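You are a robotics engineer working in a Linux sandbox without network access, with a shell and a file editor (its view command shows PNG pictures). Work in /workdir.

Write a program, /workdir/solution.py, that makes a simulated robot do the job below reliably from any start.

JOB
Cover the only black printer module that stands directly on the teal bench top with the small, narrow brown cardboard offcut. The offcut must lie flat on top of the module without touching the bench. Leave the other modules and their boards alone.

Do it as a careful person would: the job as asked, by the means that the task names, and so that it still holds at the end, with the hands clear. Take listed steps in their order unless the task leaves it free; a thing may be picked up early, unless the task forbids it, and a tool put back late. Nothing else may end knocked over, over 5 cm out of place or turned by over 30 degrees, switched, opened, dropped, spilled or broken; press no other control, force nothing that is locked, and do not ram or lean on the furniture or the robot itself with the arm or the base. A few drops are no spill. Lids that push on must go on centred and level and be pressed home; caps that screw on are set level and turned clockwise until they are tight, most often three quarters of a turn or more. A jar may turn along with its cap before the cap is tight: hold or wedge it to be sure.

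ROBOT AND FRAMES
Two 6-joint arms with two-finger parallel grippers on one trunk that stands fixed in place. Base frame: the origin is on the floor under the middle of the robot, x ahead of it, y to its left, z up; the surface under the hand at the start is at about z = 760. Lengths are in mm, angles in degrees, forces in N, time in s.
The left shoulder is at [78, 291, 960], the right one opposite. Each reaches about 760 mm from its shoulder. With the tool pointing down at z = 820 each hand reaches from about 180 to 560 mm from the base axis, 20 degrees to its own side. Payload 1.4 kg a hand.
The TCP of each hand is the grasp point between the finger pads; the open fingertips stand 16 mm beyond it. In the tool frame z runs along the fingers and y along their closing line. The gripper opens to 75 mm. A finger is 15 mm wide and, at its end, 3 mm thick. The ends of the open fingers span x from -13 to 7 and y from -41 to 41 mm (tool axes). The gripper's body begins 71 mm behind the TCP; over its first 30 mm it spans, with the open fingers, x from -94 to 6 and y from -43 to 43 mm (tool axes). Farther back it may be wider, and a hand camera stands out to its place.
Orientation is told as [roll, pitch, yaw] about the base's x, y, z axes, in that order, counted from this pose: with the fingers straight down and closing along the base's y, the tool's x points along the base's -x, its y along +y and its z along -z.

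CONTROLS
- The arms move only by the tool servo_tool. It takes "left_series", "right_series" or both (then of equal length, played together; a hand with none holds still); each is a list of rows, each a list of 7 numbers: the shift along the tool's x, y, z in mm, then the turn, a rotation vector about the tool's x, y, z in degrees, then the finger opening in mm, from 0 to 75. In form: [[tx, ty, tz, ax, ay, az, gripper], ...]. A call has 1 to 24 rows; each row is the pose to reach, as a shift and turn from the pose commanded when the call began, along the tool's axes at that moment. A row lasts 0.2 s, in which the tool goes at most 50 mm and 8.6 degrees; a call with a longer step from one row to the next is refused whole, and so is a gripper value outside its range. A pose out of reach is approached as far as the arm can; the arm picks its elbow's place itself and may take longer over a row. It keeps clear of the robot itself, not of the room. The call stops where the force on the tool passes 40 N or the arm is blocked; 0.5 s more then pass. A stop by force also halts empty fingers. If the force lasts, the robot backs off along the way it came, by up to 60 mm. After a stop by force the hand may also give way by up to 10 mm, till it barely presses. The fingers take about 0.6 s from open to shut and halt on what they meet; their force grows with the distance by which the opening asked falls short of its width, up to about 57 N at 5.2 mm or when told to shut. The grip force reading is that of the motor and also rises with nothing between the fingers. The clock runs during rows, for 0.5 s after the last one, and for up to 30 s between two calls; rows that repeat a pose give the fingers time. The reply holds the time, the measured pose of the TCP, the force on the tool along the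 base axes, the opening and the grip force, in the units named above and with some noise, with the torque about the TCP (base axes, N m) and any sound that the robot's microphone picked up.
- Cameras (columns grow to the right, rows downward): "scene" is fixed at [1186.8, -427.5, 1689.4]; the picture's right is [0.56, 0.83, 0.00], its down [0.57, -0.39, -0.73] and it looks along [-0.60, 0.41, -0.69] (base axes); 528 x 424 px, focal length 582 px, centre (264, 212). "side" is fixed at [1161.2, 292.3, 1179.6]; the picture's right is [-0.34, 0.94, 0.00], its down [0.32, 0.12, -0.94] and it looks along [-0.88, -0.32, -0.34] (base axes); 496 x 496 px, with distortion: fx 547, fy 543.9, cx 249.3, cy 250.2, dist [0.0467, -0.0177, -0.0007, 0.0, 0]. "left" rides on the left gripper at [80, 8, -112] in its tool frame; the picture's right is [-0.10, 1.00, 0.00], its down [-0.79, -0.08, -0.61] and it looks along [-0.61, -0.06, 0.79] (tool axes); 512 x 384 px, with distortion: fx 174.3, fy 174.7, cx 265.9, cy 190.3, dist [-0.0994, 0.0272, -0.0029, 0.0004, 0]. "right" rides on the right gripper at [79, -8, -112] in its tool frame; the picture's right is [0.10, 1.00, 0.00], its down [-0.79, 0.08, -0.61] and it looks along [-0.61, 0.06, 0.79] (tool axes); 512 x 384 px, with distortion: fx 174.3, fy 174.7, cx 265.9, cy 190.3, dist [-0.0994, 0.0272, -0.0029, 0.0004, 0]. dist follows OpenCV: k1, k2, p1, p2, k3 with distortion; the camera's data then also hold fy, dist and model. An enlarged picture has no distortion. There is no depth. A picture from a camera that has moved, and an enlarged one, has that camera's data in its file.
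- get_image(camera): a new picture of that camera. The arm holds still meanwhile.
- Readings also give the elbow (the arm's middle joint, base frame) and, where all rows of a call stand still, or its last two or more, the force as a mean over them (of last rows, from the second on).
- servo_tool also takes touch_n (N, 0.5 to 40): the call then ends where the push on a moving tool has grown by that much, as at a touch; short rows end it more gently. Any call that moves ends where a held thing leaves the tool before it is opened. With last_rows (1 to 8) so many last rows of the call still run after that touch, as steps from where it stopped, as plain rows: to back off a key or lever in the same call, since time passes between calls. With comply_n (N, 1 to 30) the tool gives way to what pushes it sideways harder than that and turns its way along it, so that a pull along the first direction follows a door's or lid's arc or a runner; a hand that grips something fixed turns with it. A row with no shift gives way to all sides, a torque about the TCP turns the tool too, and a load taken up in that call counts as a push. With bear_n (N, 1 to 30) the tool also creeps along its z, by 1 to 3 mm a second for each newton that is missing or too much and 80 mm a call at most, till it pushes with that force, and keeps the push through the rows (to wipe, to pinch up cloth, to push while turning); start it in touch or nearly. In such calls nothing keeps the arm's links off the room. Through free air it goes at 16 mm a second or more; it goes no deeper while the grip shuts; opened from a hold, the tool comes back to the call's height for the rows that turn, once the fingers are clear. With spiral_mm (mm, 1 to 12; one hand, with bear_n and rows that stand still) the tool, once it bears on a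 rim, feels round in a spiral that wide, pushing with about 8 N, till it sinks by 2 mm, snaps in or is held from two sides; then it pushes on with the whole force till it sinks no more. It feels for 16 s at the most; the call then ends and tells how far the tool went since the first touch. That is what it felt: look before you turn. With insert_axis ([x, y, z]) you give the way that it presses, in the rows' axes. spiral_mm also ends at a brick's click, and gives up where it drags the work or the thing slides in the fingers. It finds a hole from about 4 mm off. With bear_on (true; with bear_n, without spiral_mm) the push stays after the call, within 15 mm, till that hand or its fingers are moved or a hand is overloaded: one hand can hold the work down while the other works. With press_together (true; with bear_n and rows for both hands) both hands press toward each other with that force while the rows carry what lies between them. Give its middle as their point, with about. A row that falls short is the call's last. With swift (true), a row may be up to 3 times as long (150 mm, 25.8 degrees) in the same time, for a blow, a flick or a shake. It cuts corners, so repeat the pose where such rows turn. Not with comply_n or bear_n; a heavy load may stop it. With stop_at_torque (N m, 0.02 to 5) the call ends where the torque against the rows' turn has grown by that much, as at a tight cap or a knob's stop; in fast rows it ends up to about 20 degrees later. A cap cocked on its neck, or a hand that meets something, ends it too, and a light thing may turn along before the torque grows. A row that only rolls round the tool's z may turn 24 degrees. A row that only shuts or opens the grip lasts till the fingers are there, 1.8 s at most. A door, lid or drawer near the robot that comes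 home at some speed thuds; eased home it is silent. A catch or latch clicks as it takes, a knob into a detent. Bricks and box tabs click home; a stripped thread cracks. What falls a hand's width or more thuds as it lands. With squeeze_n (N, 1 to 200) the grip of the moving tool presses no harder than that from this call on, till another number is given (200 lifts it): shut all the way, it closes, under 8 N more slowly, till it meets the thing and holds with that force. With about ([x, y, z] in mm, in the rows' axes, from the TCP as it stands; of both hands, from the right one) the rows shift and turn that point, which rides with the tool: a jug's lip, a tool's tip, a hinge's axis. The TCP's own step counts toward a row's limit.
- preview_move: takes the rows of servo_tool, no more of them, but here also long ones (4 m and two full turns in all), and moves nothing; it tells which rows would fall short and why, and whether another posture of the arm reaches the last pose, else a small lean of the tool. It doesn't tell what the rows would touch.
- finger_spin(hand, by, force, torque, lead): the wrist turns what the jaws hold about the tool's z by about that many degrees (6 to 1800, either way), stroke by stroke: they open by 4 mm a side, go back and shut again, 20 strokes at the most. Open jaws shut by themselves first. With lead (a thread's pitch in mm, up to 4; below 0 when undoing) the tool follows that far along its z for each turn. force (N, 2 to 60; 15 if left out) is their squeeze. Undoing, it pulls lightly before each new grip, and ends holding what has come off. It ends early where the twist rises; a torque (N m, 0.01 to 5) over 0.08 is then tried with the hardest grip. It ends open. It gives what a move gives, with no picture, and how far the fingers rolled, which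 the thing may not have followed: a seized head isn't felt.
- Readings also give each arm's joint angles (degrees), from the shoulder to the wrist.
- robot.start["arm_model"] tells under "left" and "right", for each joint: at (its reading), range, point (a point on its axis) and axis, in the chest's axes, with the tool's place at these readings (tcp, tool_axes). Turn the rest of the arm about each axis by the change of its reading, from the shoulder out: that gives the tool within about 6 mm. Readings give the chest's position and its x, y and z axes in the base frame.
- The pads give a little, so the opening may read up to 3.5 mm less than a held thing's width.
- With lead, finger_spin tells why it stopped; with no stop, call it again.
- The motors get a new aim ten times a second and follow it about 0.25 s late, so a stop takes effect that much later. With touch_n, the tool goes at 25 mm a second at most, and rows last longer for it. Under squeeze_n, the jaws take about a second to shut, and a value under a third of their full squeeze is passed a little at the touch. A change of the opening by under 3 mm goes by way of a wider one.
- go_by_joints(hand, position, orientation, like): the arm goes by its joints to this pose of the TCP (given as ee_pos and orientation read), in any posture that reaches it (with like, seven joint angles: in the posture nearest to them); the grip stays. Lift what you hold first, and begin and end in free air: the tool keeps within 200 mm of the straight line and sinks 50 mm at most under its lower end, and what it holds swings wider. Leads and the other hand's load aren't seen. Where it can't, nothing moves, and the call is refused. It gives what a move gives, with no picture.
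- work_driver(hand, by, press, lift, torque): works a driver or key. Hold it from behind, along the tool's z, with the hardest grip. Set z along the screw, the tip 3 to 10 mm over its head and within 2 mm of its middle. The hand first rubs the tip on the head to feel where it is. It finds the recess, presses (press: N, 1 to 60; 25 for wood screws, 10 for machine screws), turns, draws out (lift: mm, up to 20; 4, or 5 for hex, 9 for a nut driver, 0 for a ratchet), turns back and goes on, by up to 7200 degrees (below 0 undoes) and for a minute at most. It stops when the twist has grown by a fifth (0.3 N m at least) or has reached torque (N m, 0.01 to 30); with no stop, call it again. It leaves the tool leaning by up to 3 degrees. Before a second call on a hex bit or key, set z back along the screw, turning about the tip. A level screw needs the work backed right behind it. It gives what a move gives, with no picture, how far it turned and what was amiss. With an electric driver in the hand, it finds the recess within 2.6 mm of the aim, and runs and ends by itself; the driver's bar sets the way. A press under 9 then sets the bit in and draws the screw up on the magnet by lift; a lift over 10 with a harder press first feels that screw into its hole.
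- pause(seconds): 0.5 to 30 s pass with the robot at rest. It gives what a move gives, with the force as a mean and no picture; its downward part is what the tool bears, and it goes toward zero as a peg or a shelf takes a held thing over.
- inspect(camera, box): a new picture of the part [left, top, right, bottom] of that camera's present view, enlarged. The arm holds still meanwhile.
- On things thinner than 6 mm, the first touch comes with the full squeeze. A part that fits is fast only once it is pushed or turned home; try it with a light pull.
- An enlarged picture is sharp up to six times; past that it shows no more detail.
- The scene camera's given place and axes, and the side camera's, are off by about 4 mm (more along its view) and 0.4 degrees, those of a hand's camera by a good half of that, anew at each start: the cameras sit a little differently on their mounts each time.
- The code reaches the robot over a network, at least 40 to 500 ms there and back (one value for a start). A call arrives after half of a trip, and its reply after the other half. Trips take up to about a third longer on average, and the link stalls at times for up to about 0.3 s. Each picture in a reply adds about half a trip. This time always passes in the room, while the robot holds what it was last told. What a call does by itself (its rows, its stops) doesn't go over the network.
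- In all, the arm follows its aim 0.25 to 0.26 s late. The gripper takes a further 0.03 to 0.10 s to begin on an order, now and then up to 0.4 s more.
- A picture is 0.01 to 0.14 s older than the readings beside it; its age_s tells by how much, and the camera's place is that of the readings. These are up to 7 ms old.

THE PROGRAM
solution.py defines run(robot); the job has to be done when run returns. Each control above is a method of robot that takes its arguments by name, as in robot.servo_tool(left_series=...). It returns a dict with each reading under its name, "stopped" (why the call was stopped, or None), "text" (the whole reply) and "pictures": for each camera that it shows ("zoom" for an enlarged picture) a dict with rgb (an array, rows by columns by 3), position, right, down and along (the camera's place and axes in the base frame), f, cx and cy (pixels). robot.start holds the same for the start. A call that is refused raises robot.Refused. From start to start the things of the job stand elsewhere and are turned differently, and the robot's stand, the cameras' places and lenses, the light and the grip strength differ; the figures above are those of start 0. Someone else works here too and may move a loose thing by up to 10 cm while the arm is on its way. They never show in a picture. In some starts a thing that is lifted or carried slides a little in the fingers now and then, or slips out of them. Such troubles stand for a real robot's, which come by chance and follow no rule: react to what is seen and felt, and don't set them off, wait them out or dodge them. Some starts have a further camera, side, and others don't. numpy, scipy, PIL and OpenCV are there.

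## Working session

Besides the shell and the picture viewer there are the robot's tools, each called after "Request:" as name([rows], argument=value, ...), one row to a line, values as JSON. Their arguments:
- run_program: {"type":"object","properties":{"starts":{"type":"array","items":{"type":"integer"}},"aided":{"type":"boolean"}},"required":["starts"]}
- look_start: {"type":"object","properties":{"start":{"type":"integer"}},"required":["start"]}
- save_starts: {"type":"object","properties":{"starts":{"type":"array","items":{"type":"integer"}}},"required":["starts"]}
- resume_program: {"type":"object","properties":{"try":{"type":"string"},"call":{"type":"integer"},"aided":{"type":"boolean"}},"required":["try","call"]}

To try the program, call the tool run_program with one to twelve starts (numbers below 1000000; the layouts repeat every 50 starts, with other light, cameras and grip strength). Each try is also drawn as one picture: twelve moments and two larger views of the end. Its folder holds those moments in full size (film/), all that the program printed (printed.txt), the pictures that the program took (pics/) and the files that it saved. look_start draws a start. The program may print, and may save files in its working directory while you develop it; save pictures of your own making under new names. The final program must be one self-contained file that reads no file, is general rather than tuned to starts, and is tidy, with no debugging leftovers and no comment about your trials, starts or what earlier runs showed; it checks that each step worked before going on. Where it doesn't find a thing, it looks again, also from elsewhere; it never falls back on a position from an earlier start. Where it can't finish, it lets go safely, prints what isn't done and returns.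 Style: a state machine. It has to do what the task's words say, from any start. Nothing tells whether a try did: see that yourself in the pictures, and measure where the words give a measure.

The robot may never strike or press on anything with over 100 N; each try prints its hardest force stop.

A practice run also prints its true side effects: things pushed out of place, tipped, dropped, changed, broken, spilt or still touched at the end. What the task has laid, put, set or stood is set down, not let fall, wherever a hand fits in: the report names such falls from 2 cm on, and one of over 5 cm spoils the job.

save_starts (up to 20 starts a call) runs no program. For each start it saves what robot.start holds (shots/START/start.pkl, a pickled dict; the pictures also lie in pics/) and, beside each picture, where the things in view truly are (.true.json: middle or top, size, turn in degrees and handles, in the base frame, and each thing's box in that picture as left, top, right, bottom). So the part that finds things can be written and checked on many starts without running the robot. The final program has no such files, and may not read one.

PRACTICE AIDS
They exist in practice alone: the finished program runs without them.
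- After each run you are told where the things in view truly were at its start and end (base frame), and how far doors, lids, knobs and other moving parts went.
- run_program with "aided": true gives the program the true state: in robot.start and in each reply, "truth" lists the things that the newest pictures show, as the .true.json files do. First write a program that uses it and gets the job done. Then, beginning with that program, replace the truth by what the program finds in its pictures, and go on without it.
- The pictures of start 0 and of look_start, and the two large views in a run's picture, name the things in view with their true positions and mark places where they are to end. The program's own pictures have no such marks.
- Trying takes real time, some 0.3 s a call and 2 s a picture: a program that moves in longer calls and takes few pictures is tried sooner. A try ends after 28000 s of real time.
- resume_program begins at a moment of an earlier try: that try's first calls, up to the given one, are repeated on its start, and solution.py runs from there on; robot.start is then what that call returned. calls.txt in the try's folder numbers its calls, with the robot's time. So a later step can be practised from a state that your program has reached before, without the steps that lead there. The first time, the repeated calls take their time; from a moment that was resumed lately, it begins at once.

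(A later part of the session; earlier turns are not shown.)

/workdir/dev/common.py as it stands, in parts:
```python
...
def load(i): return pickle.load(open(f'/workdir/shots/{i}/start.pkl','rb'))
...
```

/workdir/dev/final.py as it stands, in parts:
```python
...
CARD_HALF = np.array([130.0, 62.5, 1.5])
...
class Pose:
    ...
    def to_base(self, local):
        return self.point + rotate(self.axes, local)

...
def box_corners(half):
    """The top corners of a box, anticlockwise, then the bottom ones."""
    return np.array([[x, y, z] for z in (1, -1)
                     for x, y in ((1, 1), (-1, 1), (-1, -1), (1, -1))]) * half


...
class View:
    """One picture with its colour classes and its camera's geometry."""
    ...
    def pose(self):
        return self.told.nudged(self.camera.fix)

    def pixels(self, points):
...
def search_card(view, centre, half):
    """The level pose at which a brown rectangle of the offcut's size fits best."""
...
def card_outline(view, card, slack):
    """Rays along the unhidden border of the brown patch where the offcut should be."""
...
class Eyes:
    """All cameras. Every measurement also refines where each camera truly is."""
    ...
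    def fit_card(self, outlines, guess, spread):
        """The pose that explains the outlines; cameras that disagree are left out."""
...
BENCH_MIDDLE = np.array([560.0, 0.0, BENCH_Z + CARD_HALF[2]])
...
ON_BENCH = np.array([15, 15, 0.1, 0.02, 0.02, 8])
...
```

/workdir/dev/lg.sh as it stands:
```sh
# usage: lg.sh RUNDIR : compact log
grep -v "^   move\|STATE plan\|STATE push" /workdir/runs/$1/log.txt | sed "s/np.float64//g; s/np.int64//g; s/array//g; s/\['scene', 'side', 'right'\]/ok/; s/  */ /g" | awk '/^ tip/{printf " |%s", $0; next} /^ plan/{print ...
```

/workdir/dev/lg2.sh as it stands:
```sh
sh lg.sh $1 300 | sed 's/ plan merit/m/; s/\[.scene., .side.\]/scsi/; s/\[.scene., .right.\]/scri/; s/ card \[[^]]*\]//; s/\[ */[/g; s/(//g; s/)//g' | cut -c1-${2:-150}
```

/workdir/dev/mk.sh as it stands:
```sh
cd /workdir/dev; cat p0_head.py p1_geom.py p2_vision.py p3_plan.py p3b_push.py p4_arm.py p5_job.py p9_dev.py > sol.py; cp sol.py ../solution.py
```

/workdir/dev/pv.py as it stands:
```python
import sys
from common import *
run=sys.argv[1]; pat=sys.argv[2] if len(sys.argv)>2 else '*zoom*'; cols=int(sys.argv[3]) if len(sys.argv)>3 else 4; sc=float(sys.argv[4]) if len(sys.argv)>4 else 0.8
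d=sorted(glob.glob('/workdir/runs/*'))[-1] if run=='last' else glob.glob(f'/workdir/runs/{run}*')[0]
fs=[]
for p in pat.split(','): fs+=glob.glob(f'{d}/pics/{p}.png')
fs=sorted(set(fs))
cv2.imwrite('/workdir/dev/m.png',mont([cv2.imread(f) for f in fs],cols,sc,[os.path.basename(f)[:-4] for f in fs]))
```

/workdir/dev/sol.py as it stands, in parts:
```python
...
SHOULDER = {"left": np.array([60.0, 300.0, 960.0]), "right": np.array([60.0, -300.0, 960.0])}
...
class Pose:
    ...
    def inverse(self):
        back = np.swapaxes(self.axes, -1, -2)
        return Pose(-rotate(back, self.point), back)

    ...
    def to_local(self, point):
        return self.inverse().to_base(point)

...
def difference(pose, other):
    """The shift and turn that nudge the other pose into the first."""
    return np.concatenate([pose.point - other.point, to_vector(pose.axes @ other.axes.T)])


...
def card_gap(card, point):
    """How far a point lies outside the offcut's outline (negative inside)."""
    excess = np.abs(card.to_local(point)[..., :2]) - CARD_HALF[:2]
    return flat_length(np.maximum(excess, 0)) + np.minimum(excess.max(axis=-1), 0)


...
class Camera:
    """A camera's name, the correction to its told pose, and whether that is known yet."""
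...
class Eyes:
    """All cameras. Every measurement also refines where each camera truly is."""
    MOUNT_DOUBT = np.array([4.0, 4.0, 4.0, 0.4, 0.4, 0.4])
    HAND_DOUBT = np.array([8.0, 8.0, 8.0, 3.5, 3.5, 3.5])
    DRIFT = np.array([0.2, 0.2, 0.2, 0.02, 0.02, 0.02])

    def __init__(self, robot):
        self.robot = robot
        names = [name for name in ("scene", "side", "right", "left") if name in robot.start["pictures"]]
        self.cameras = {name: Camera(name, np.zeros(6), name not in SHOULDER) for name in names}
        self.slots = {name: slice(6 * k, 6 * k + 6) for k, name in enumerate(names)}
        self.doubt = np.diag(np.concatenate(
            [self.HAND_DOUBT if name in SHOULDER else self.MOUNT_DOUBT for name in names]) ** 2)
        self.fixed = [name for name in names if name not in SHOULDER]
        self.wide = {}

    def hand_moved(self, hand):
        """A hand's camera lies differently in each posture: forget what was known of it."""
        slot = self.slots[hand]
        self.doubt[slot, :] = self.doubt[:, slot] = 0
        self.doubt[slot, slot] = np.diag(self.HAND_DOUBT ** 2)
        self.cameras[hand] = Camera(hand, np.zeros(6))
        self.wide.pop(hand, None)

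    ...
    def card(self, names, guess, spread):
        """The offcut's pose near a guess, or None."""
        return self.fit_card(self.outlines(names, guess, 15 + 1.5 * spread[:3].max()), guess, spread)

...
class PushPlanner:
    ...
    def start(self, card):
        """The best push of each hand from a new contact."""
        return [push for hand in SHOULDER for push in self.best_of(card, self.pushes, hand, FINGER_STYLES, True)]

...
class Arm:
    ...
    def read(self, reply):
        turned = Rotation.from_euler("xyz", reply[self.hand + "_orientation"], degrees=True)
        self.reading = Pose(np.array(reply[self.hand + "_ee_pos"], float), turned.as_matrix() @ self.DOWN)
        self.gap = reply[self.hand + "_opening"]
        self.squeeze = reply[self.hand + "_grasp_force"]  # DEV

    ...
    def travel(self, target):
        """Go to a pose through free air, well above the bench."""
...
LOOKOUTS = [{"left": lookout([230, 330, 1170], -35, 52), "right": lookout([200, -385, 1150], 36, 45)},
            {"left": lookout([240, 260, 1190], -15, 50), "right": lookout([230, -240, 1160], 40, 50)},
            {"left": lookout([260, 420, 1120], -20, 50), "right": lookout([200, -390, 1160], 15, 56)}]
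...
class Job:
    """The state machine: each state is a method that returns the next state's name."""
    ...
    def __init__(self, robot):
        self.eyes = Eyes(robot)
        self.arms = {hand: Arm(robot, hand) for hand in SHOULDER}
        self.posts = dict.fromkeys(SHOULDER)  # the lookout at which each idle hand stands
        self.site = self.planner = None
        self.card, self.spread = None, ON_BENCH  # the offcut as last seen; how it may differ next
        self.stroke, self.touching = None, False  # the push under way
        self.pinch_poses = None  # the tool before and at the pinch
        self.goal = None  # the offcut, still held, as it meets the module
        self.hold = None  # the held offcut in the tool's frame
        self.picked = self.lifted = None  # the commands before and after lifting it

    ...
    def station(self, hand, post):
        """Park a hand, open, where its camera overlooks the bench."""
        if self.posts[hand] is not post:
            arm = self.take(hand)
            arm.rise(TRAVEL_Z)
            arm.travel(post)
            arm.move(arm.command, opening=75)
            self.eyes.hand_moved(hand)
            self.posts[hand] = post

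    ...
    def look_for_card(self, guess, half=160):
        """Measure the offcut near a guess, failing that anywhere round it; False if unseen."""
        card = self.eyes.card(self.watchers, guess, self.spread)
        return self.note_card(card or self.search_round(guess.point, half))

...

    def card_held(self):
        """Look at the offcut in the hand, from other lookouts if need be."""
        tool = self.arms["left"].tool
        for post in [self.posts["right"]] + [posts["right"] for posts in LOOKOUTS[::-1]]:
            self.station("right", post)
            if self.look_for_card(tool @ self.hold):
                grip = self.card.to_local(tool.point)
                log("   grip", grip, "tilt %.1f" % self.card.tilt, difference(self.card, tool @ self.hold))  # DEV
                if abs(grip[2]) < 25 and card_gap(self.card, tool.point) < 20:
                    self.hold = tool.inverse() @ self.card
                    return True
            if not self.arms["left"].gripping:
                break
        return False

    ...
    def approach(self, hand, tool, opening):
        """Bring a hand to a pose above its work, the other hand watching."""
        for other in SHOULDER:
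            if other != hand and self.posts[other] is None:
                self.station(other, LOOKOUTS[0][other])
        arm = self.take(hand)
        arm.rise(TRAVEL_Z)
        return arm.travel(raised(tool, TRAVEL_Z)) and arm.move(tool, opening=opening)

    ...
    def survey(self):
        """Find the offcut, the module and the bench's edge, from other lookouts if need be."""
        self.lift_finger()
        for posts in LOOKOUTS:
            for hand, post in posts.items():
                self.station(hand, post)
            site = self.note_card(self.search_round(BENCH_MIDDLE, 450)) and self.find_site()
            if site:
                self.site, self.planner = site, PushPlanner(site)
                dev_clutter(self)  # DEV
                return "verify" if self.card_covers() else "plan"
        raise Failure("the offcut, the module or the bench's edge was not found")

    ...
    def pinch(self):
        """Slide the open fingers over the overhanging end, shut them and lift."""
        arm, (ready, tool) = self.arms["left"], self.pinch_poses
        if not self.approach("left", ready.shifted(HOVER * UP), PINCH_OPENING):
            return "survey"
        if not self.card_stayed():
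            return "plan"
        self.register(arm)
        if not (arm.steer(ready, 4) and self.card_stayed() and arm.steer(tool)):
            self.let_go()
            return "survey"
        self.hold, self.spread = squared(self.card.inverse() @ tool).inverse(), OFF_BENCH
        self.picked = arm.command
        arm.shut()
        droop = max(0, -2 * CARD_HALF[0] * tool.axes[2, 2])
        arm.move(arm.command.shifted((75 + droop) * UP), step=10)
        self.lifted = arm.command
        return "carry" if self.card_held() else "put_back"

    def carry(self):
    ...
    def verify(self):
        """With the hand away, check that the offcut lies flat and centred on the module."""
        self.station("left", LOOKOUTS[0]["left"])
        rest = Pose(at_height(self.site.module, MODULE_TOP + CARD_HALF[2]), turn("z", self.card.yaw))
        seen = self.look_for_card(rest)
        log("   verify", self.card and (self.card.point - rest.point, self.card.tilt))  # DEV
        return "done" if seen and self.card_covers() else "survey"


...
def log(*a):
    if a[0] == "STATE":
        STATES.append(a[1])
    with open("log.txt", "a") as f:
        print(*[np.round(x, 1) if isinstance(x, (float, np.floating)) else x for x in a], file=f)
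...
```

```bash
cd /workdir/dev && cp sol.py bak/v021.py && python3 - <<'EOF'
def sub(p, pairs):
    s=open(p).read()
    for old,new in pairs:
        assert s.count(old)==1, (p, old, s.count(old))
        s=s.replace(old,new)
    open(p,'w').write(s)
sub('p2_vision.py', [
('''    DRIFT = np.array(''','''    RETURN_DOUBT = np.array([3.0, 3.0, 3.0, 0.3, 0.3, 0.3])
    DRIFT = np.array('''),
('''        self.wide = {}

    def hand_moved(self, hand):
        """A hand's camera lies differently in each posture: forget what was known of it."""
        slot = self.slots[hand]
        self.doubt[slot, :] = self.doubt[:, slot] = 0
        self.doubt[slot, slot] = np.diag(self.HAND_DOUBT ** 2)
        self.cameras[hand] = Camera(hand, np.zeros(6))
''','''        self.wide, self.at_posts = {}, {}

    def hand_moved(self, hand, post=None):
        """A hand's camera lies differently in each posture, but alike each time at the same post."""
        camera, slot = Camera(hand, np.zeros(6)), self.slots[hand]
        if post is not None:
            camera = self.at_posts.setdefault((hand, post), camera)
        self.doubt[slot, :] = self.doubt[:, slot] = 0
        self.doubt[slot, slot] = np.diag((self.RETURN_DOUBT if camera.aligned else self.HAND_DOUBT) ** 2)
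        self.cameras[hand] = camera
'''),
])
sub('p5_job.py', [
('''  # the lookout at which each idle hand stands''','''  # the number of the lookout at which each idle hand stands'''),
('''        if self.posts[hand] is not post:''','''        if self.posts[hand] != post:'''),
('''            arm.travel(post)
''','''            arm.travel(LOOKOUTS[post][hand])
'''),
('''            self.eyes.hand_moved(hand)
            self.posts''','''            self.eyes.hand_moved(hand, post)
            self.posts'''),
('''    def card_held(self):
        """Look at the offcut in the hand, from other lookouts if need be."""
        tool = self.arms["left"].tool
        for post in [self.posts["right"]] + [posts["right"] for posts in LOOKOUTS[::-1]]:
            self.station("right", post)
            if self.look_for_card(tool @ self.hold):
                grip = self.card.to_local(tool.point)
                log("   grip", grip, "tilt %.1f" % self.card.tilt, difference(self.card, tool @ self.hold))  # DEV
                if abs(grip[2]) < 25 and card_gap(self.card, tool.point) < 20:
                    self.hold = tool.inverse() @ self.card
                    return True
            if not self.arms["left"].gripping:
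''','''    def measure_hold(self):
        """Note how the offcut lies in the left hand; False if it is not seen there."""
        tool = self.arms["left"].tool
        if not self.look_for_card(tool @ self.hold):
            return False
        log("   grip", self.card.to_local(tool.point), "tilt %.1f" % self.card.tilt, difference(self.card, tool @ self.hold))  # DEV
        held = abs(self.card.to_local(tool.point)[2]) < 25 and card_gap(self.card, tool.point) < 20
        if held:
            self.hold = tool.inverse() @ self.card
        return held

    def card_held(self):
        """Measure the offcut in the hand, from other lookouts if need be."""
        for post in (self.posts["right"], *reversed(range(len(LOOKOUTS)))):
            self.station("right", post)
            if self.measure_hold():
                return True
            if not self.arms["left"].gripping:
'''),
('''self.station(other, LOOKOUTS[0][other])''','''self.station(other, 0)'''),
('''        for posts in LOOKOUTS:
            for hand, post in posts.items():
                self.station(hand, post)
''','''        for post in range(len(LOOKOUTS)):
            for hand in SHOULDER:
                self.station(hand, post)
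'''),
('''        return "carry" if self.card_held() else "put_back"
''','''        return "carry" if self.measure_hold() or arm.gripping else "put_back"
'''),
('''self.station("left", LOOKOUTS[0]["left"])''','''self.station("left", 0)'''),
])
EOF
grep -n "LOOKOUTS\|posts" p5_job.py; python3 mkfinal.py; sh mk.sh
```

```text
11:LOOKOUTS = [{"left": lookout([230, 330, 1170], -35, 52), "right": lookout([200, -385, 1150], 36, 45)},
33:        self.posts = dict.fromkeys(SHOULDER)  # the number of the lookout at which each idle hand stands
63:        return self.eyes.fixed + [hand for hand, post in self.posts.items() if post is not None]
71:        if self.posts[hand] != post:
74:            arm.travel(LOOKOUTS[post][hand])
77:            self.posts[hand] = post
81:        self.posts[hand] = None
123:        for post in (self.posts["right"], *reversed(range(len(LOOKOUTS)))):
189:            if other != hand and self.posts[other] is None:
217:        for post in range(len(LOOKOUTS)):
unused: ['_', '__getitem__', '__init__', '__matmul__', 'carry', 'lay', 'pinch', 'plan', 'survey', 'touch_down', 'verify']
undefined: ['trouble']
suspect: [] lines 1407
```

```bash
cd /workdir/dev && cat > p9c_faults.py <<'EOF'


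# DEV fault injection: the first pinch on layout 8 is put back after a round of lookouts
_run2 = run
def run(robot):
    t = robot.start["truth"]; t = t if isinstance(t, list) else t["things"]
    c = [x for x in t if x["name"] == "cardboard offcut"][0]["centre"]
    if abs(c[0] - 405) + abs(c[1] - 82) < 4:
        once, carry = [True], Job.carry
        def new(self):
            if once[0]:
                once[0] = False
                self.station("right", 2); self.station("right", 1)
                return "put_back"
            return carry(self)
        Job.carry = new
    _run2(robot)
EOF
cat sol.py p9c_faults.py > ../solution.py
```

```text
(no output)
```

Request:
run_program(starts=[158,170,171,172,173,174,175,176,177,178,179,164], aided=true)

```text
start 158: the program ran to its end; ended at 320 s after 245 calls; force stops 0; side effects: none; picture: runs/022_start158/film.png
truly, at the start (base frame, mm): cardboard offcut middle [405.0, 82.0, 761.0], turned -132.0 degrees; printer module middle [450.0, -179.0, 776.0], turned 45.0 degrees; small module board middle [442.0, -172.0, 761.0], turned 45.0 degrees; screwdriver cord middle [367.0, -491.0, 766.0]
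truly, at the end (base frame, mm): cardboard offcut middle [457.0, -188.0, 793.0], turned 117.0 degrees; printer module middle [450.0, -179.0, 776.0], turned 45.0 degrees; screwdriver cord middle [367.0, -491.0, 766.0]
The offcut lies flat on the module.
ST......T...T..PCBSTT.PCLV

start 170: the program ran to its end; ended at 126 s after 150 calls; force stops 0; side effects: none; picture: runs/022_start170/film.png
truly, at the start (base frame, mm): cardboard offcut middle [526.0, 181.0, 761.0], turned -117.0 degrees; printer module middle [534.0, -187.0, 776.0], turned -94.0 degrees; small module board middle [544.0, -188.0, 761.0], turned -94.0 degrees; screwdriver cord middle [367.0, -491.0, 766.0]
truly, at the end (base frame, mm): cardboard offcut middle [522.0, -186.0, 793.0], turned -108.0 degrees; printer module middle [534.0, -187.0, 776.0], turned -94.0 degrees; screwdriver cord middle [367.0, -491.0, 766.0]
The offcut lies flat on the module.
ST..T..T..PCLV

start 171: the program ran to its end; ended at 158 s after 129 calls; force stops 0; side effects: none; picture: runs/022_start171/film.png
truly, at the start (base frame, mm): cardboard offcut middle [496.0, 126.0, 761.0], turned 135.0 degrees; printer module middle [564.0, -118.0, 776.0], turned -126.0 degrees; small module board middle [572.0, -124.0, 761.0], turned -126.0 degrees
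truly, at the end (base frame, mm): cardboard offcut middle [549.0, -116.0, 793.0], turned 124.0 degrees; printer module middle [564.0, -118.0, 776.0], turned -126.0 degrees; screwdriver cord middle [332.0, -527.0, 766.0]
The offcut lies flat on the module.
STT.....PCLV

start 172: the program ran to its end; ended at 98 s after 113 calls; force stops 0; side effects: none; picture: runs/022_start172/film.png
truly, at the start (base frame, mm): cardboard offcut middle [525.0, 11.0, 761.0], turned -114.0 degrees; printer module middle [631.0, -208.0, 776.0], turned -81.0 degrees; small module board middle [641.0, -207.0, 761.0], turned -82.0 degrees
truly, at the end (base frame, mm): cardboard offcut middle [616.0, -209.0, 793.0], turned -85.0 degrees; printer module middle [631.0, -208.0, 776.0], turned -82.0 degrees; screwdriver cord middle [367.0, -562.0, 766.0]
The offcut lies flat on the module.
ST.....PCLV

start 173: the program ran to its end; ended at 137 s after 143 calls; force stops 0; side effects: none; picture: runs/022_start173/film.png
truly, at the start (base frame, mm): cardboard offcut middle [455.0, 99.0, 761.0], turned 37.0 degrees; printer module middle [567.0, -128.0, 776.0], turned 33.0 degrees; small module board middle [561.0, -119.0, 761.0], turned 33.0 degrees; screwdriver cord middle [367.0, -421.0, 766.0]; supply switch middle [183.0, -548.0, 819.0], turned to 11.0 degrees (shut -11.0, open 11.0)
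truly, at the end (base frame, mm): cardboard offcut middle [574.0, -138.0, 793.0], turned -47.0 degrees; printer module middle [567.0, -128.0, 776.0], turned 33.0 degrees; screwdriver cord middle [367.0, -421.0, 766.0]; supply switch middle [183.0, -548.0, 819.0], turned to 11.0 degrees (shut -11.0, open 11.0); screwdriver speed dial middle [206.0, -588.0, 824.0], turned to 50.0 degrees (shut -50.0, open 50.0); screwdriver power supply middle [198.0, -580.0, 787.0], turned -135.0 degrees
truly, parts that move: supply switch turns from -11 (shut) to 11 (open) degrees: 11 at the start, 11 to 11 on the way, 11 at the end; screwdriver speed dial turns from -50 (shut) to 50 (open) degrees: 50 at the start, 50 to 50 on the way, 50 at the end
The offcut lies flat on the module.
ST....T....PCLV

start 174: the program ran to its end; ended at 145 s after 191 calls; force stops 0; side effects: none; picture: runs/022_start174/film.png
truly, at the start (base frame, mm): cardboard offcut middle [524.0, 224.0, 761.0], turned -124.0 degrees; printer module middle [464.0, -225.0, 776.0], turned -46.0 degrees; screwdriver cord middle [332.0, -456.0, 766.0]
truly, at the end (base frame, mm): cardboard offcut middle [454.0, -230.0, 793.0], turned 127.0 degrees; printer module middle [464.0, -225.0, 776.0], turned -46.0 degrees; screwdriver cord middle [332.0, -456.0, 766.0]
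truly, parts that move: screwdriver bit turns from 0 (shut) to 360 (open) degrees: 0 at the start, 0 to 0 on the way, 0 at the end
The offcut lies flat on the module.
ST......T..SPCLV

start 175: the program ran to its end; ended at 138 s after 113 calls; force stops 0; side effects: none; picture: runs/022_start175/film.png
truly, at the start (base frame, mm): cardboard offcut middle [448.0, 62.0, 761.0], turned -25.0 degrees; printer module middle [542.0, -275.0, 776.0], turned -75.0 degrees; small module board middle [552.0, -273.0, 761.0], turned -75.0 degrees; screwdriver cord middle [332.0, -527.0, 766.0]
truly, at the end (base frame, mm): cardboard offcut middle [529.0, -279.0, 793.0], turned -52.0 degrees; printer module middle [542.0, -275.0, 776.0], turned -75.0 degrees; screwdriver cord middle [332.0, -527.0, 766.0]; small module board middle [552.0, -273.0, 761.0], turned -75.0 degrees
truly, parts that move: screwdriver bit turns from 0 (shut) to 360 (open) degrees: 0 at the start, 0 to 0 on the way, 0 at the end; start lever turns from 0 (shut) to 5 (open) degrees: -0 at the start, -0 to -0 on the way, -0 at the end
The offcut lies flat on the module.
ST.....PCLV

start 176: the program ran to its end; ended at 114 s after 127 calls; force stops 0; side effects: none; picture: runs/022_start176/film.png
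truly, at the start (base frame, mm): cardboard offcut middle [548.0, 166.0, 761.0], turned 156.0 degrees; printer module middle [645.0, -202.0, 776.0], turned -75.0 degrees; screwdriver cord middle [402.0, -456.0, 766.0]
truly, at the end (base frame, mm): cardboard offcut middle [636.0, -205.0, 793.0], turned 142.0 degrees; printer module middle [645.0, -202.0, 776.0], turned -75.0 degrees; screwdriver cord middle [402.0, -456.0, 766.0]; supply switch middle [219.0, -584.0, 819.0], turned to 11.0 degrees (shut -11.0, open 11.0); screwdriver speed dial middle [242.0, -624.0, 824.0], turned to 50.0 degrees (shut -50.0, open 50.0)
truly, parts that move: supply switch turns from -11 (shut) to 11 (open) degrees: 11 at the start, 11 to 11 on the way, 11 at the end; screwdriver speed dial turns from -50 (shut) to 50 (open) degrees: 50 at the start, 50 to 50 on the way, 50 at the end; start lever turns from 0 (shut) to 5 (open) degrees: -0 at the start, -0 to -0 on the way, -0 at the end; direction switch slides from 0 (shut) to 8 (open) mm: -0 at the start, -0 to -0 on the way, -0 at the end
The offcut lies flat on the module.
STT....PCLV

start 177: the program ran to its end; ended at 126 s after 107 calls; force stops 0; side effects: none; picture: runs/022_start177/film.png
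truly, at the start (base frame, mm): cardboard offcut middle [528.0, 139.0, 761.0], turned 90.0 degrees; printer module middle [602.0, -141.0, 776.0], turned -161.0 degrees; screwdriver cord middle [367.0, -491.0, 766.0]
truly, at the end (base frame, mm): cardboard offcut middle [597.0, -131.0, 793.0], turned 75.0 degrees; printer module middle [602.0, -141.0, 776.0], turned -161.0 degrees; screwdriver cord middle [367.0, -491.0, 766.0]
The offcut lies flat on the module.
ST..PCLV

start 178: the program ran to its end; ended at 152 s after 128 calls; force stops 0; side effects: none; picture: runs/022_start178/film.png
truly, at the start (base frame, mm): cardboard offcut middle [493.0, 107.0, 761.0], turned -84.0 degrees; printer module middle [716.0, -39.0, 776.0], turned -96.0 degrees; screwdriver cord middle [402.0, -456.0, 766.0]
truly, at the end (base frame, mm): cardboard offcut middle [703.0, -36.0, 793.0], turned -78.0 degrees; printer module middle [716.0, -39.0, 776.0], turned -96.0 degrees; screwdriver cord middle [402.0, -456.0, 766.0]; supply switch middle [219.0, -584.0, 819.0], turned to 11.0 degrees (shut -11.0, open 11.0); screwdriver speed dial middle [242.0, -624.0, 824.0], turned to 50.0 degrees (shut -50.0, open 50.0)
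truly, parts that move: supply switch turns from -11 (shut) to 11 (open) degrees: 11 at the start, 11 to 11 on the way, 11 at the end; screwdriver speed dial turns from -50 (shut) to 50 (open) degrees: 50 at the start, 50 to 50 on the way, 50 at the end
The offcut lies flat on the module.
ST...T..PCLV

start 179: the program ran to its end; ended at 161 s after 165 calls; force stops 0; side effects: none; picture: runs/022_start179/film.png
truly, at the start (base frame, mm): cardboard offcut middle [424.0, 135.0, 761.0], turned 68.0 degrees; printer module middle [623.0, 32.0, 776.0], turned -52.0 degrees; screwdriver cord middle [367.0, -421.0, 766.0]; small module board middle [631.0, 38.0, 761.0], turned -53.0 degrees
truly, at the end (base frame, mm): cardboard offcut middle [612.0, 26.0, 793.0], turned 73.0 degrees; printer module middle [623.0, 32.0, 776.0], turned -52.0 degrees; screwdriver cord middle [367.0, -421.0, 766.0]; supply switch middle [183.0, -548.0, 819.0], turned to 11.0 degrees (shut -11.0, open 11.0); screwdriver speed dial middle [206.0, -588.0, 824.0], turned to 50.0 degrees (shut -50.0, open 50.0)
truly, parts that move: supply switch turns from -11 (shut) to 11 (open) degrees: 11 at the start, 11 to 11 on the way, 11 at the end; screwdriver speed dial turns from -50 (shut) to 50 (open) degrees: 50 at the start, 50 to 50 on the way, 50 at the end
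The offcut lies flat on the module.
ST....T....T..PCLV

start 164: the program ran to its end; ended at 152 s after 168 calls; force stops 0; side effects: none; picture: runs/022_start164/film.png
truly, at the start (base frame, mm): cardboard offcut middle [376.0, 107.0, 761.0], turned -152.0 degrees; printer module middle [578.0, -51.0, 776.0], turned 142.0 degrees; screwdriver cord middle [332.0, -456.0, 766.0]
truly, at the end (base frame, mm): cardboard offcut middle [585.0, -43.0, 793.0], turned 128.0 degrees; printer module middle [578.0, -51.0, 776.0], turned 142.0 degrees; screwdriver cord middle [332.0, -456.0, 766.0]; supply switch middle [148.0, -584.0, 819.0], turned to 11.0 degrees (shut -11.0, open 11.0)
truly, parts that move: supply switch turns from -11 (shut) to 11 (open) degrees: 11 at the start, 11 to 11 on the way, 11 at the end
The offcut lies flat on the module.
ST.........T...PCLV
```

```bash
cd /workdir/dev && sh mk.sh; python3 sm.py 022; sh lg2.sh 022_start174 220 | sed -n '1,60p' | cut -c1-200 | grep -n "" | sed -n '12,34p'; sh lg2.sh 022_start158 200 | sed -n '/STATE pinch/,$p' | head -50
```

```text
start158 {'scsileri': 2, 'scsiri': 21, 'scri': 4, 'ri': 3, 'leri': 1, 'scsi': 1, 'siri': 2} maxerr [107.5  18.2   1.4] minin -13 grip (array([-109.2,   24.8,   -2.3]), array([225.9,  62.8,   3.5]), 6) 
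      mod[-3.4 -5.4] SND@plan mod[-5.8 -3.3] mod[-6.1 -1.6] (([0.5,-0.3,0.4]),(0.))
start164 {'scsileri': 2, 'scsiri': 15, 'scri': 1, 'sc': 2, 'ri': 4} maxerr [10.4  3.7  2. ] minin 55 grip (array([-104. ,   26.9,    3.2]), array([1.1, 0.7, 1.5]), 4) 
      mod[ 5.4 -0.1] lost@pinch mod[8.2 4.8] (([0.3,0.1,-1.5]),(0.))
start170 {'scsileri': 2, 'scsiri': 9, 'scsi': 5, 'scri': 5} maxerr [2.5 3.1 1.1] minin 52 grip (array([112.4,  42. ,   4. ]), array([11.2,  1.6, 12.3]), 5) 
      mod[1.4 1.9] left@pinch mod[2.3 1.5] SND@lay (([-0.7,0.6,0.6]),(0.))
start171 {'scsileri': 2, 'scsiri': 11, 'scri': 3, 'scsi': 1, 'sc': 1} maxerr [5.3 4.3 1.3] minin 59 grip (array([107.4,   2.1,  -2.3]), array([ 7.2, 13. ,  2.1]), 5) 
      mod[ 3.3 -4.5] mod[ 6.8 -6.3] (([-0.7,-1.6,-0.7]),(0.))
start172 {'scsileri': 2, 'scsi': 1, 'scsiri': 13} maxerr [1.8 8.  0.9] minin 56 grip (array([109.7,  41.7,  -8.6]), array([2. , 6.7, 9. ]), 5) 
      mod[ 4.1 -2.8] mod[ 7.6 -6.4] (([-0.6,2.3,0.4]),(0.))
start173 {'scsileri': 2, 'scsiri': 19} maxerr [6.4 1.9 0.7] minin 70 grip (array([-108.7,   39.5,    0.3]), array([1. , 4.4, 4. ]), 5) 
      mod[-1.6 -1.4] mod[-3.5 0.1] (([0.7,-0.3,0.1]),(0.))
start174 {'scsileri': 2, 'scsiri': 13, 'sc': 3, 'sileri': 1, 'siri': 2} maxerr [8.  3.9 0.5] minin 68 grip (array([-115. ,   40.2,    5.6]), array([0.4, 2.6, 1.2]), 5) 
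      mod[-3.3 -7.5] lost@push mod[-5.3 -8.1] lost@pinch mod[-4.6 -8. ] (([1.7,1.5,-0.1]),(0.))
start175 {'scsileri': 2, 'scsiri': 14} maxerr [4.2 5.  0.5] minin 57 grip (array([110.2, -43.7,  -2.4]), array([3.5, 3.6, 3.8]), 5) 
      mod[ 1.6 -3.6] mod[ 5.8 -4.3] (([-0.3,1.3,-0.1]),(0.))
start176 {'scsileri': 2, 'scsiri': 15} maxerr [ 6.4 16.4  1. ] minin 73 grip (array([110.1, -34.6,   1.7]), array([ 2. ,  6.6, 10.8]), 5) 
      mod[ 4.4 -4.2] mod[ 1.3 -3.7] (([0.4,0.4,0.5]),(0.))
start177 {'scsileri': 2, 'scsiri': 9, 'scsi': 3} maxerr [4.4 6.7 1. ] minin 53 grip (array([101.1,  42.2,   1.7]), array([6.3, 3.2, 9.2]), 6) 
      mod[-1.2 5.1] mod[-0.4 5.9] (([-0.2,0.3,0.1]),(0.))
start178 {'scsileri': 2, 'scsiri': 14, 'scsi': 2} maxerr [2.  3.8 0.7] minin 69 grip (array([105.4,  41. ,  -3.2]), array([4. , 4.8, 3.5]), 5) 
      mod[ 2. -2.6] mod[ 2. -3.2] (([0.4,-0.,0.2]),(0.))
start179 {'scsileri': 2, 'scsiri': 20, 'scsi': 3} maxerr [3.2 4.9 0.5] minin 54 grip (array([110.7,  40.5,  -2.2]), array([5.9, 2. , 2.7]), 5) 
      mod[-2.1 -5.4] mod[-0.2 -6.2] (([0.4,0.9,-0.]),(0.))
12: 623, 82, -89 err [-4.8 -1.8 0.5] 0.5 0 ok | tip [-133.7 38.4 -3. ] |m -6.80 [15, 20, -40], 0, [-130., 38.], 56, 130.0, 114, False
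13: 659, 90, 84 err [-5.1 -1. 0.5] 0.3 0 ok | tip [-131.9 41.3 -3.5] |m -3.01 [15, 20, -40], 0, [-130., 41.], 56, 80.0, 101, False
14: 698, 104, 76 err [-6.6 -1.1 0.5] 0.1 0 ok | tip [-129.8 48. -4. ] |m -2.61 [15, 20, -40], 0, [-130., 48.], 41, 10.0, 95, False
15: 718, 112, 72 err [-8. -0.8 0.5] 0.1 0 ok | tip [-130.9 52.3 -5.1] |m -2.61 [15, 20, 0], 90, [-104., -63.], 102, 110.0, 74, True
16:STATE touch_down
17: 719, 112, 72 err [-6.7 0. 0.5] -0.0 0 ['scene']
18: register True [-5. 0.3 -2.4 1. 0.1 -1.1]
19: 719, 112, 72 err [-6.7 0. 0.5] 0.0 0 ['scene']
20: down [2.8 -1.3 4.7]
21: 729, 101, 68 err [-7.2 -0.1 0.5] 0.6 0 ['scene'] | tip [-91.7 -68. 4.6] |m -2.58 [15, 20, 0], 90, [-92., -62.], 97, 80.0, 29, False
22: card None None None err None None 0 ['scene'] | tip None
23:STATE survey
24: 762, 68, 53 err [-6.4 0.2 0.5] 0.4 0 ['side', 'right']
25: module [447. -234.1 776. ] err [-5.3 -8.1] edge -44.9, 134, 68 {'right': [-7.1, -11.5, 1.5, -1. , -6.4, 2.8], 'left': [-2.9, -0.1, -3.4, 2.4, 0.9, -0.9]} |m 0.43 None
26:STATE pinch
27: 762, 68, 53 err [-6.1 0.3 0.5] 0.3 0 ['side', 'right']
28: register True [5.5 -5. -9.4 0.6 1. 0.3]
29: 762, 68, 53 err [-6.1 0.4 0.5] 0.3 0 ['side', 'right']
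30: card None None None err None None 12 ['side', 'right']
31:STATE carry
32: module [447.5 -234.6 776. ] err [-4.6 -8. ] edge None {'right': [-7.1, -11.7, 1.7, -1. , -6.4, 2.8], 'left': [6. , -5.9, -7.4, 0.6, 1. , 0.3]}
33: 8.8 150, 357, -8 err [-5.3 -3.5 0.2] 0.3 9 ok
34: grip [-115. 40.2 5.6] tilt 8.8 [4.7 -1.3 -8.5 1.4 -0.3 0.4]
STATE pinch
 572, 73, 33 err [-2.9 -2.7 0.5] 0.6 0 ok
 register True [-1.7 -4. -0.9 -0.8 -0.3 0.3]
 572, 73, 33 err [-2.9 -2.6 0.5] 0.5 0 ok
 11.8 571, 72, 34 err [-2.6 -2.7 -0.2] 0.6 12 scri
 grip [-109.2 24.8 -2.3] tilt 11.8 [0.4 -1.2 1.6 0.6 0. 0.6]
STATE carry
STATE put_back
STATE survey
 0.2 514, -13, 32 err [-107.5 18.2 1.4] -0.7 0 ['right']
 module [455.7 -192.9 776. ] err [-5.8 -3.3] edge -45.2, 187, -13 {'right': [0.1, -4.6, -4.4, 0.6, 1.6, 1.2], 'left': [0.2, -3.7, 0.2, -0. , -0.7, 0.4]} |m -0.88 [15, 20, 0], 90, [-104., -63.], -103, 
STATE touch_down
 571, 74, 33 err [-5.5 -2.8 0.5] -0.0 0 ok |m 0.30 [0, 20, 0], -90, [78., 62.], 78, 40.0, 60, True
STATE touch_down
 572, 74, 33 err [-5.3 -2.5 0.5] -0.0 0 ok
 register True [-0.9 -0.1 1.5 -0.1 0.3 0.3]
 572, 74, 33 err [-5.2 -2.5 0.5] 0.0 0 scsi
 down [0.6 0. 4. ]
 594, 66, 28 err [-5. -1.8 0.5] 0.0 0 ['right'] | tip [74.7 67.4 3.4] |m 0.75 None
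STATE pinch
 597, 65, 27 err [-5.6 -2.1 0.5] 0.6 0 ['side', 'right']
 register True [-5. -2.6 -0.9 -1. -0.3 0.5]
 597, 65, 27 err [-5.6 -2.1 0.5] 0.6 0 ['side', 'right']
 12.9 593, 62, 27 err [-5. -2.1 0.2] 0.5 13 scri
 grip [109.8 -35.9 -1.8] tilt 12.9 [-1.5 -0.4 1.2 0.4 0.2 -0.2]
STATE carry
 module [454.2 -191.8 776. ] err [-6.1 -1.6] edge None {'right': [-1. , -5.5, -5.7, 0.6, 1.7, 1.3], 'left': [-5. , -3.6, -1.5, -1. , -0.3, 0.5]}
 6.4 184, 269, -17 err [-3.8 -3.7 0.6] 0.7 7 ok
 grip [116. -36.5 1.2] tilt 6.4 [1.7 -5.4 -5.6 1. -0.3 -0.3]
 bare [0.0, 0.0, 0.0]
STATE lay
 lay 35.0 [2.1 1.9 -27.3 -0.4 -0.1 -0. ]
 6.5 185, 270, -17 err [-3. -3.2 0.2] 0.6 7 ok
 grip [116.4 -37.5 -0.1] tilt 6.5 [-0.8 -1. 1.3 -0. -0.1 -0.1]
 lay 35.0 [1.3 2.3 2.1 -0.4 -0.4 -0. ]
 lay 12 [1.3 2.3 -20.9 -0.4 -0.4 -0. ]
 5.8 186, 269, -18 err [-3.5 -3.2 0.3] 0.5 6 ok
 grip [116.7 -38. -0.1] tilt 5.8 [-0.4 -0.5 0.1 -0.1 0. -0.1]
 lay 12 [0.7 1.4 -1.1 0.2 -0.2 -0. ]
 lay 0 [0.7 1.4 -13.1 0.2 -0.2 -0. ]
 5.8 187, 269, -17 err [-2.5 -3.1 0.7] 0.6 6 ok
 grip [116.6 -37.7 0.1] tilt 5.8 [0.2 0.3 -0. -0.1 0. 0. ]
 lay 0 [-0.2 0.3 -0.5 0.3 -0.2 -0. ]
STATE verify
 0.1 187, 270, -18 err [-2.2 -4.1 0.9] 0.5 0 ['scene', 'side', 'right']
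 verify [0.5, -0.3, 0.4], 0.052453116903240525
```

```bash
cd /workdir/dev && grep -n "" ../runs/022_start158/calls.txt | sed -n '125,175p' | awk '{printf "%s %s %s | ", $1,$2,$4}'; echo; ls ../runs/022_start158/pics | grep png | sed -n '85,135p' | tr '\n' ' '; grep -n "STATE put_back" -A22 ../runs/022_start158/log.txt | cut -c1-200; grep -h "short\|sound" ../runs/022_start158/log.txt ../runs/022_start170/log.txt | cut -c1-420
```

```text
125:125 150.2 inspect | 126:126 150.7 inspect | 127:127 151.2 inspect | 128:128 153.7 servo_tool | 129:129 156.8 servo_tool | 130:130 158.5 servo_tool | 131:131 162.1 servo_tool | 132:132 162.4 inspect | 133:133 162.9 inspect | 134:134 163.5 inspect | 135:135 164.8 go_by_joints | 136:136 165.9 servo_tool | 137:137 167.4 go_by_joints | 138:138 168.4 servo_tool | 139:139 169.5 servo_tool | 140:140 173.8 servo_tool | 141:141 177.6 servo_tool | 142:142 180.1 servo_tool | 143:143 182.6 servo_tool | 144:144 184.4 go_by_joints | 145:145 185.7 servo_tool | 146:146 187.2 go_by_joints | 147:147 188.3 servo_tool | 148:148 188.6 get_image | 149:149 190.0 inspect | 150:150 190.4 inspect | 151:151 190.9 get_image | 152:152 191.5 inspect | 153:153 192.0 get_image | 154:154 192.6 inspect | 155:155 193.3 get_image | 156:156 193.9 get_image | 157:157 194.4 get_image | 158:158 194.9 inspect | 159:159 195.5 inspect | 160:160 196.0 inspect | 161:161 196.5 inspect | 162:162 197.1 get_image | 163:163 197.6 get_image | 164:164 198.1 get_image | 165:165 198.6 get_image | 166:166 224.0 go_by_joints | 167:167 225.8 servo_tool | 168:168 226.1 inspect | 169:169 226.6 inspect | 170:170 227.1 inspect | 171:171 229.5 servo_tool | 172:172 231.5 go_by_joints | 173:173 233.4 servo_tool | 174:174 233.7 inspect | 175:175 234.3 inspect | 
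138_left.png 139_zoom.png 141_zoom.png 142_zoom.png 143_zoom.png 150_zoom.png 151_zoom.png 152_zoom.png 168_scene.png 169_zoom.png 170_zoom.png 171_left.png 172_zoom.png 173_right.png 174_zoom.png 175_scene.png 176_left.png 177_right.png 178_zoom.png 179_zoom.png 180_zoom.png 181_zoom.png 182_scene.png 183_side.png 184_left.png 185_right.png 189_zoom.png 190_zoom.png 191_zoom.png 195_zoom.png 196_zoom.png 197_zoom.png 198_left.png 199_left.png 204_zoom.png 205_zoom.png 206_zoom.png 208_zoom.png 209_zoom.png 210_zoom.png 217_zoom.png 218_zoom.png 219_zoom.png 220_left.png 221_zoom.png 223_zoom.png 224_zoom.png 225_zoom.png 233_zoom.png 234_zoom.png 235_zoom.png 125:STATE put_back
126-   move left 169.5 [488.4 268.  890. ] lag [-0.5  0.  -3.1 -0.3  0.2  0. ] F [2.8, 0.7, -2.1] j [-17.8  34.  132.6 -53.9  33.5  70.2] o 2.0 38.5  
127-   move left 173.8 [493.8 269.2 782.5] lag [ 4.9  1.2 18.4  1.  -4.9 -1.2] F [-4.3, 0.0, 7.4] j [-17.9  61.7 124.4 -78.5  32.2  70. ] o 2.5 39.8  
128-   move left 177.6 [489.9 269.3 767.2] lag [ 1.   1.3  3.1  0.  -0.6 -0.1] F [-0.5, -0.7, 1.7] j [-18.   62.8 124.3 -75.   33.3  70. ] o 43.9 0.0  
129-   move left 180.1 [443.5 306.2 761.3] lag [ 0.1 -0.9 -2.8  0.   0.5  0.1] F [1.3, -0.7, -1.6] j [-26.7  61.1 130.7 -71.5  25.8  61.6] o 43.9 0.1  
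130-   move left 182.6 [444.6 307.  906.8] lag [ 1.2 -0.1 -3.2  0.2  0.   0.2] F [2.3, -0.2, -1.8] j [-26.7  25.4 138.2 -43.9  25.9  61.8] o 43.9 0.0  
131-STATE survey
132-   move left 185.7 [ 339.1  253.3 1130.5] lag [ 1.  -1.  -0.5 -0.4 -0.2 -0.1] F [-0.9, 0.8, -0.5] j [  1.7 -11.6  84.   74.2  69.8 -27.2] o 74.6 0.1  
133-   move right 188.3 [ 311.9 -306.5 1128.1] lag [ 2.1 -1.3  0.7 -0.4 -0.3  0. ] F [0.9, -0.4, 2.2] j [-17.3 -18.7  91.4  76.1  55.7 -43.6] o 75.0 0.1  
134-   card [487.5 238.2 762.4] 0.2 (514, -13, 32) err [-107.5   18.2    1.4] -0.7 0 ['left', 'right']
135-   module [ 455.7 -192.9  776. ] err [-5.8 -3.3] edge (-45.2, 187, -13) {'right': array([ 0.1, -4.6, -4.4,  0.6,  1.6,  1.2]), 'left': array([ 0.2, -3.7,  0.2, -0. , -0.7,  0.4])}
136-STATE plan
137-   plan merit -0.88 ('left', array([15, 20,  0]), np.int64(90), array([-104.,  -63.]), -103, np.float64(160.0), 827, True)
138-STATE touch_down
139-   move left 225.8 [604.7 294.1 835.9] lag [ 1.9  0.4  7.9 -0.2 -0.6 -0.1] F [2.0, 0.6, 2.5] j [  2.3  50.8  66.   43.1 109.7  76.1] o 0.0 38.5  
140-   card [589.5 217.2 761.5] 0.0 (571, 74, 33) err [-5.5 -2.8  0.5] -0.0 0 ['scene', 'side', 'right']
141-STATE plan
142-   plan merit 0.30 ('left', array([ 0, 20,  0]), np.int64(-90), array([78., 62.]), 78, np.float64(40.0), 60, True)
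143-STATE touch_down
144-   move left 229.5 [600.6 294.  898.9] lag [ -2.2   0.3 -11.1  -0.2   1.1  -0.2] F [-5.7, 1.3, -2.9] j [  2.3  49.7  53.2  58.8 109.7  76. ] o 0.0 38.5  
145-   move left 233.4 [498.8 155.4 834.8] lag [ 2.3  0.4  5.8  0.2 -0.5  0.3] F [-1.9, 0.9, 1.6] j [ 16.4  46.6  71.3  60.   70.4 -85. ] o 0.0 39.1  
146-   card [589.7 217.5 761.5] 0.0 (572, 74, 33) err [-5.3 -2.5  0.5] -0.0 0 ['scene', 'side', 'right']
147-   register True [-0.9 -0.1  1.5 -0.1  0.3  0.3]
   move left 84.7 [462.4 180.5 895.7] lag [ -2.6   0.5 -14.3  -0.3   1.    0.2] F [0.3, 0.2, -2.3] j [ 15.4  47.5  56.6  87.7  72.5 -94. ] o 0.0 37.3  ['left hand out of reach, approached as far as the arm can: row 5 (row 5: joint 4 at its end (1 is at the shoulder); short by 7.0 mm and 0.0 degrees)']
   move left 121.0 [474.4 -25.6 819.2] lag [ 3.4 -5.8 -3.6  0.4 -0.4 -0.1] F [1.5, -2.9, -4.2] j [ 24.4  64.9 114.8 -88.5  58.1  85.4] o 44.0 0.1  ['left hand out of reach, approached as far as the arm can: row 8 (row 8: joint 4 at its end (1 is at the shoulder); short by 7.0 mm and 0.0 degrees)']
```

```bash
cd /workdir/dev && python3 pv.py 022_start158 '16[89]*,17[0-4]*' 4 0.6
```

```text
(no output)
```

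View /workdir/dev/m.png

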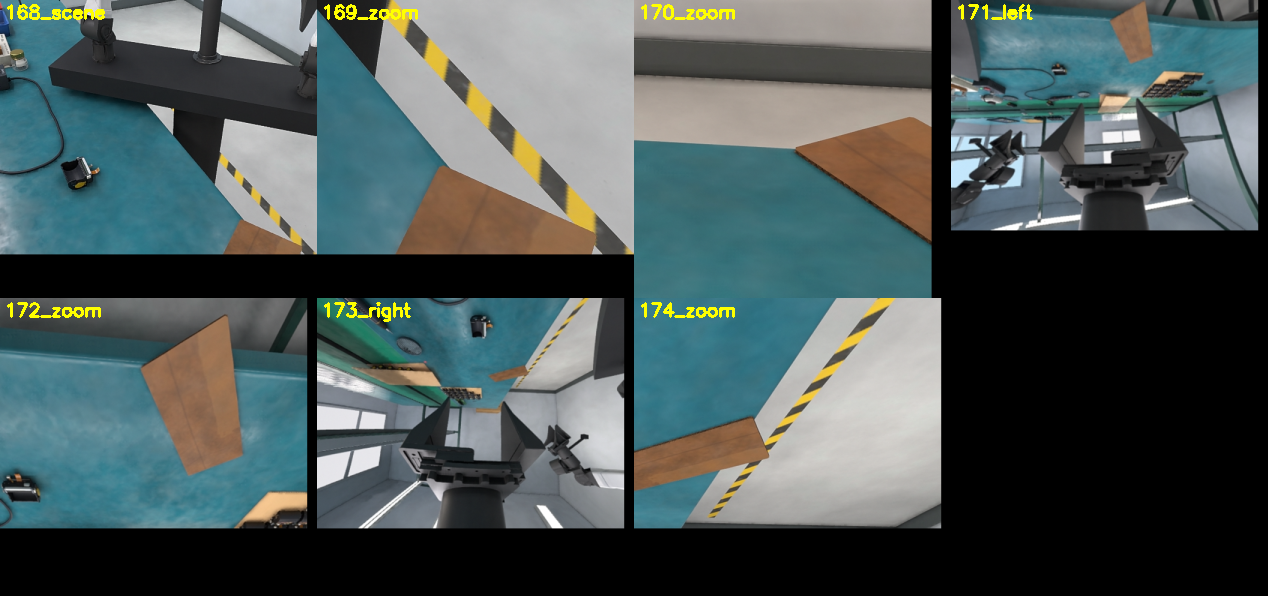

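```bash
cd /workdir/dev && cat > t12.py <<'EOF'
import json, sys
exec(open('/workdir/dev/final.py').read())
np.set_printoptions(precision=2, suppress=True, linewidth=200)
d='/workdir/runs/022_start158/pics/'
def pic(n):
    j=json.load(open(d+n+'.json')); j['rgb']=cv2.imread(d+n+'.png')[...,::-1]; return j
class R: start={'pictures':dict.fromkeys(['scene','side','right','left'])}
e=Eyes(R)
for n,f in (('right',[0.1,-4.6,-4.4,0.6,1.6,1.2]),('left',[0.2,-3.7,0.2,0,-.7,.4])):
    e.cameras[n].fix=np.array(f); e.cameras[n].aligned=True; s=e.slots[n]; e.doubt[s,s]=np.diag(e.RETURN_DOUBT**2)
guess=search_card(View(e.cameras['scene'],pic('168_scene')),BENCH_MIDDLE,450); print('guess',guess.point,guess.yaw)
out=[];ims=[]
for n,f in (('scene','169_zoom'),('side','170_zoom'),('left','172_zoom'),('right','174_zoom')):
    v=View(e.cameras[n],pic(f)); r=card_outline(v,guess,37.5); out.append((v,r))
card=e.fit_card(out,guess,ON_BENCH); print(card and (card.point,card.yaw))
for v,r in out:
    im=v.rgb[...,::-1].copy()
    for p in v.pixels(v.pose.to_base(r*100)): cv2.circle(im,tuple(int(x) for x in p),2,(0,0,255),-1)
    if card: cv2.polylines(im,[np.int32(v.pixels(card.to_base(box_corners(CARD_HALF)[:4])))],True,(0,255,0))
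    ims.append(cv2.resize(im,(480,380)))
cv2.imwrite('m.png',np.hstack(ims))
EOF
python3 t12.py
```

```text
guess [520.  230.  761.5] 165.0
(array([591.86, 216.19, 761.5 ]), np.float64(167.57536849126572))
```

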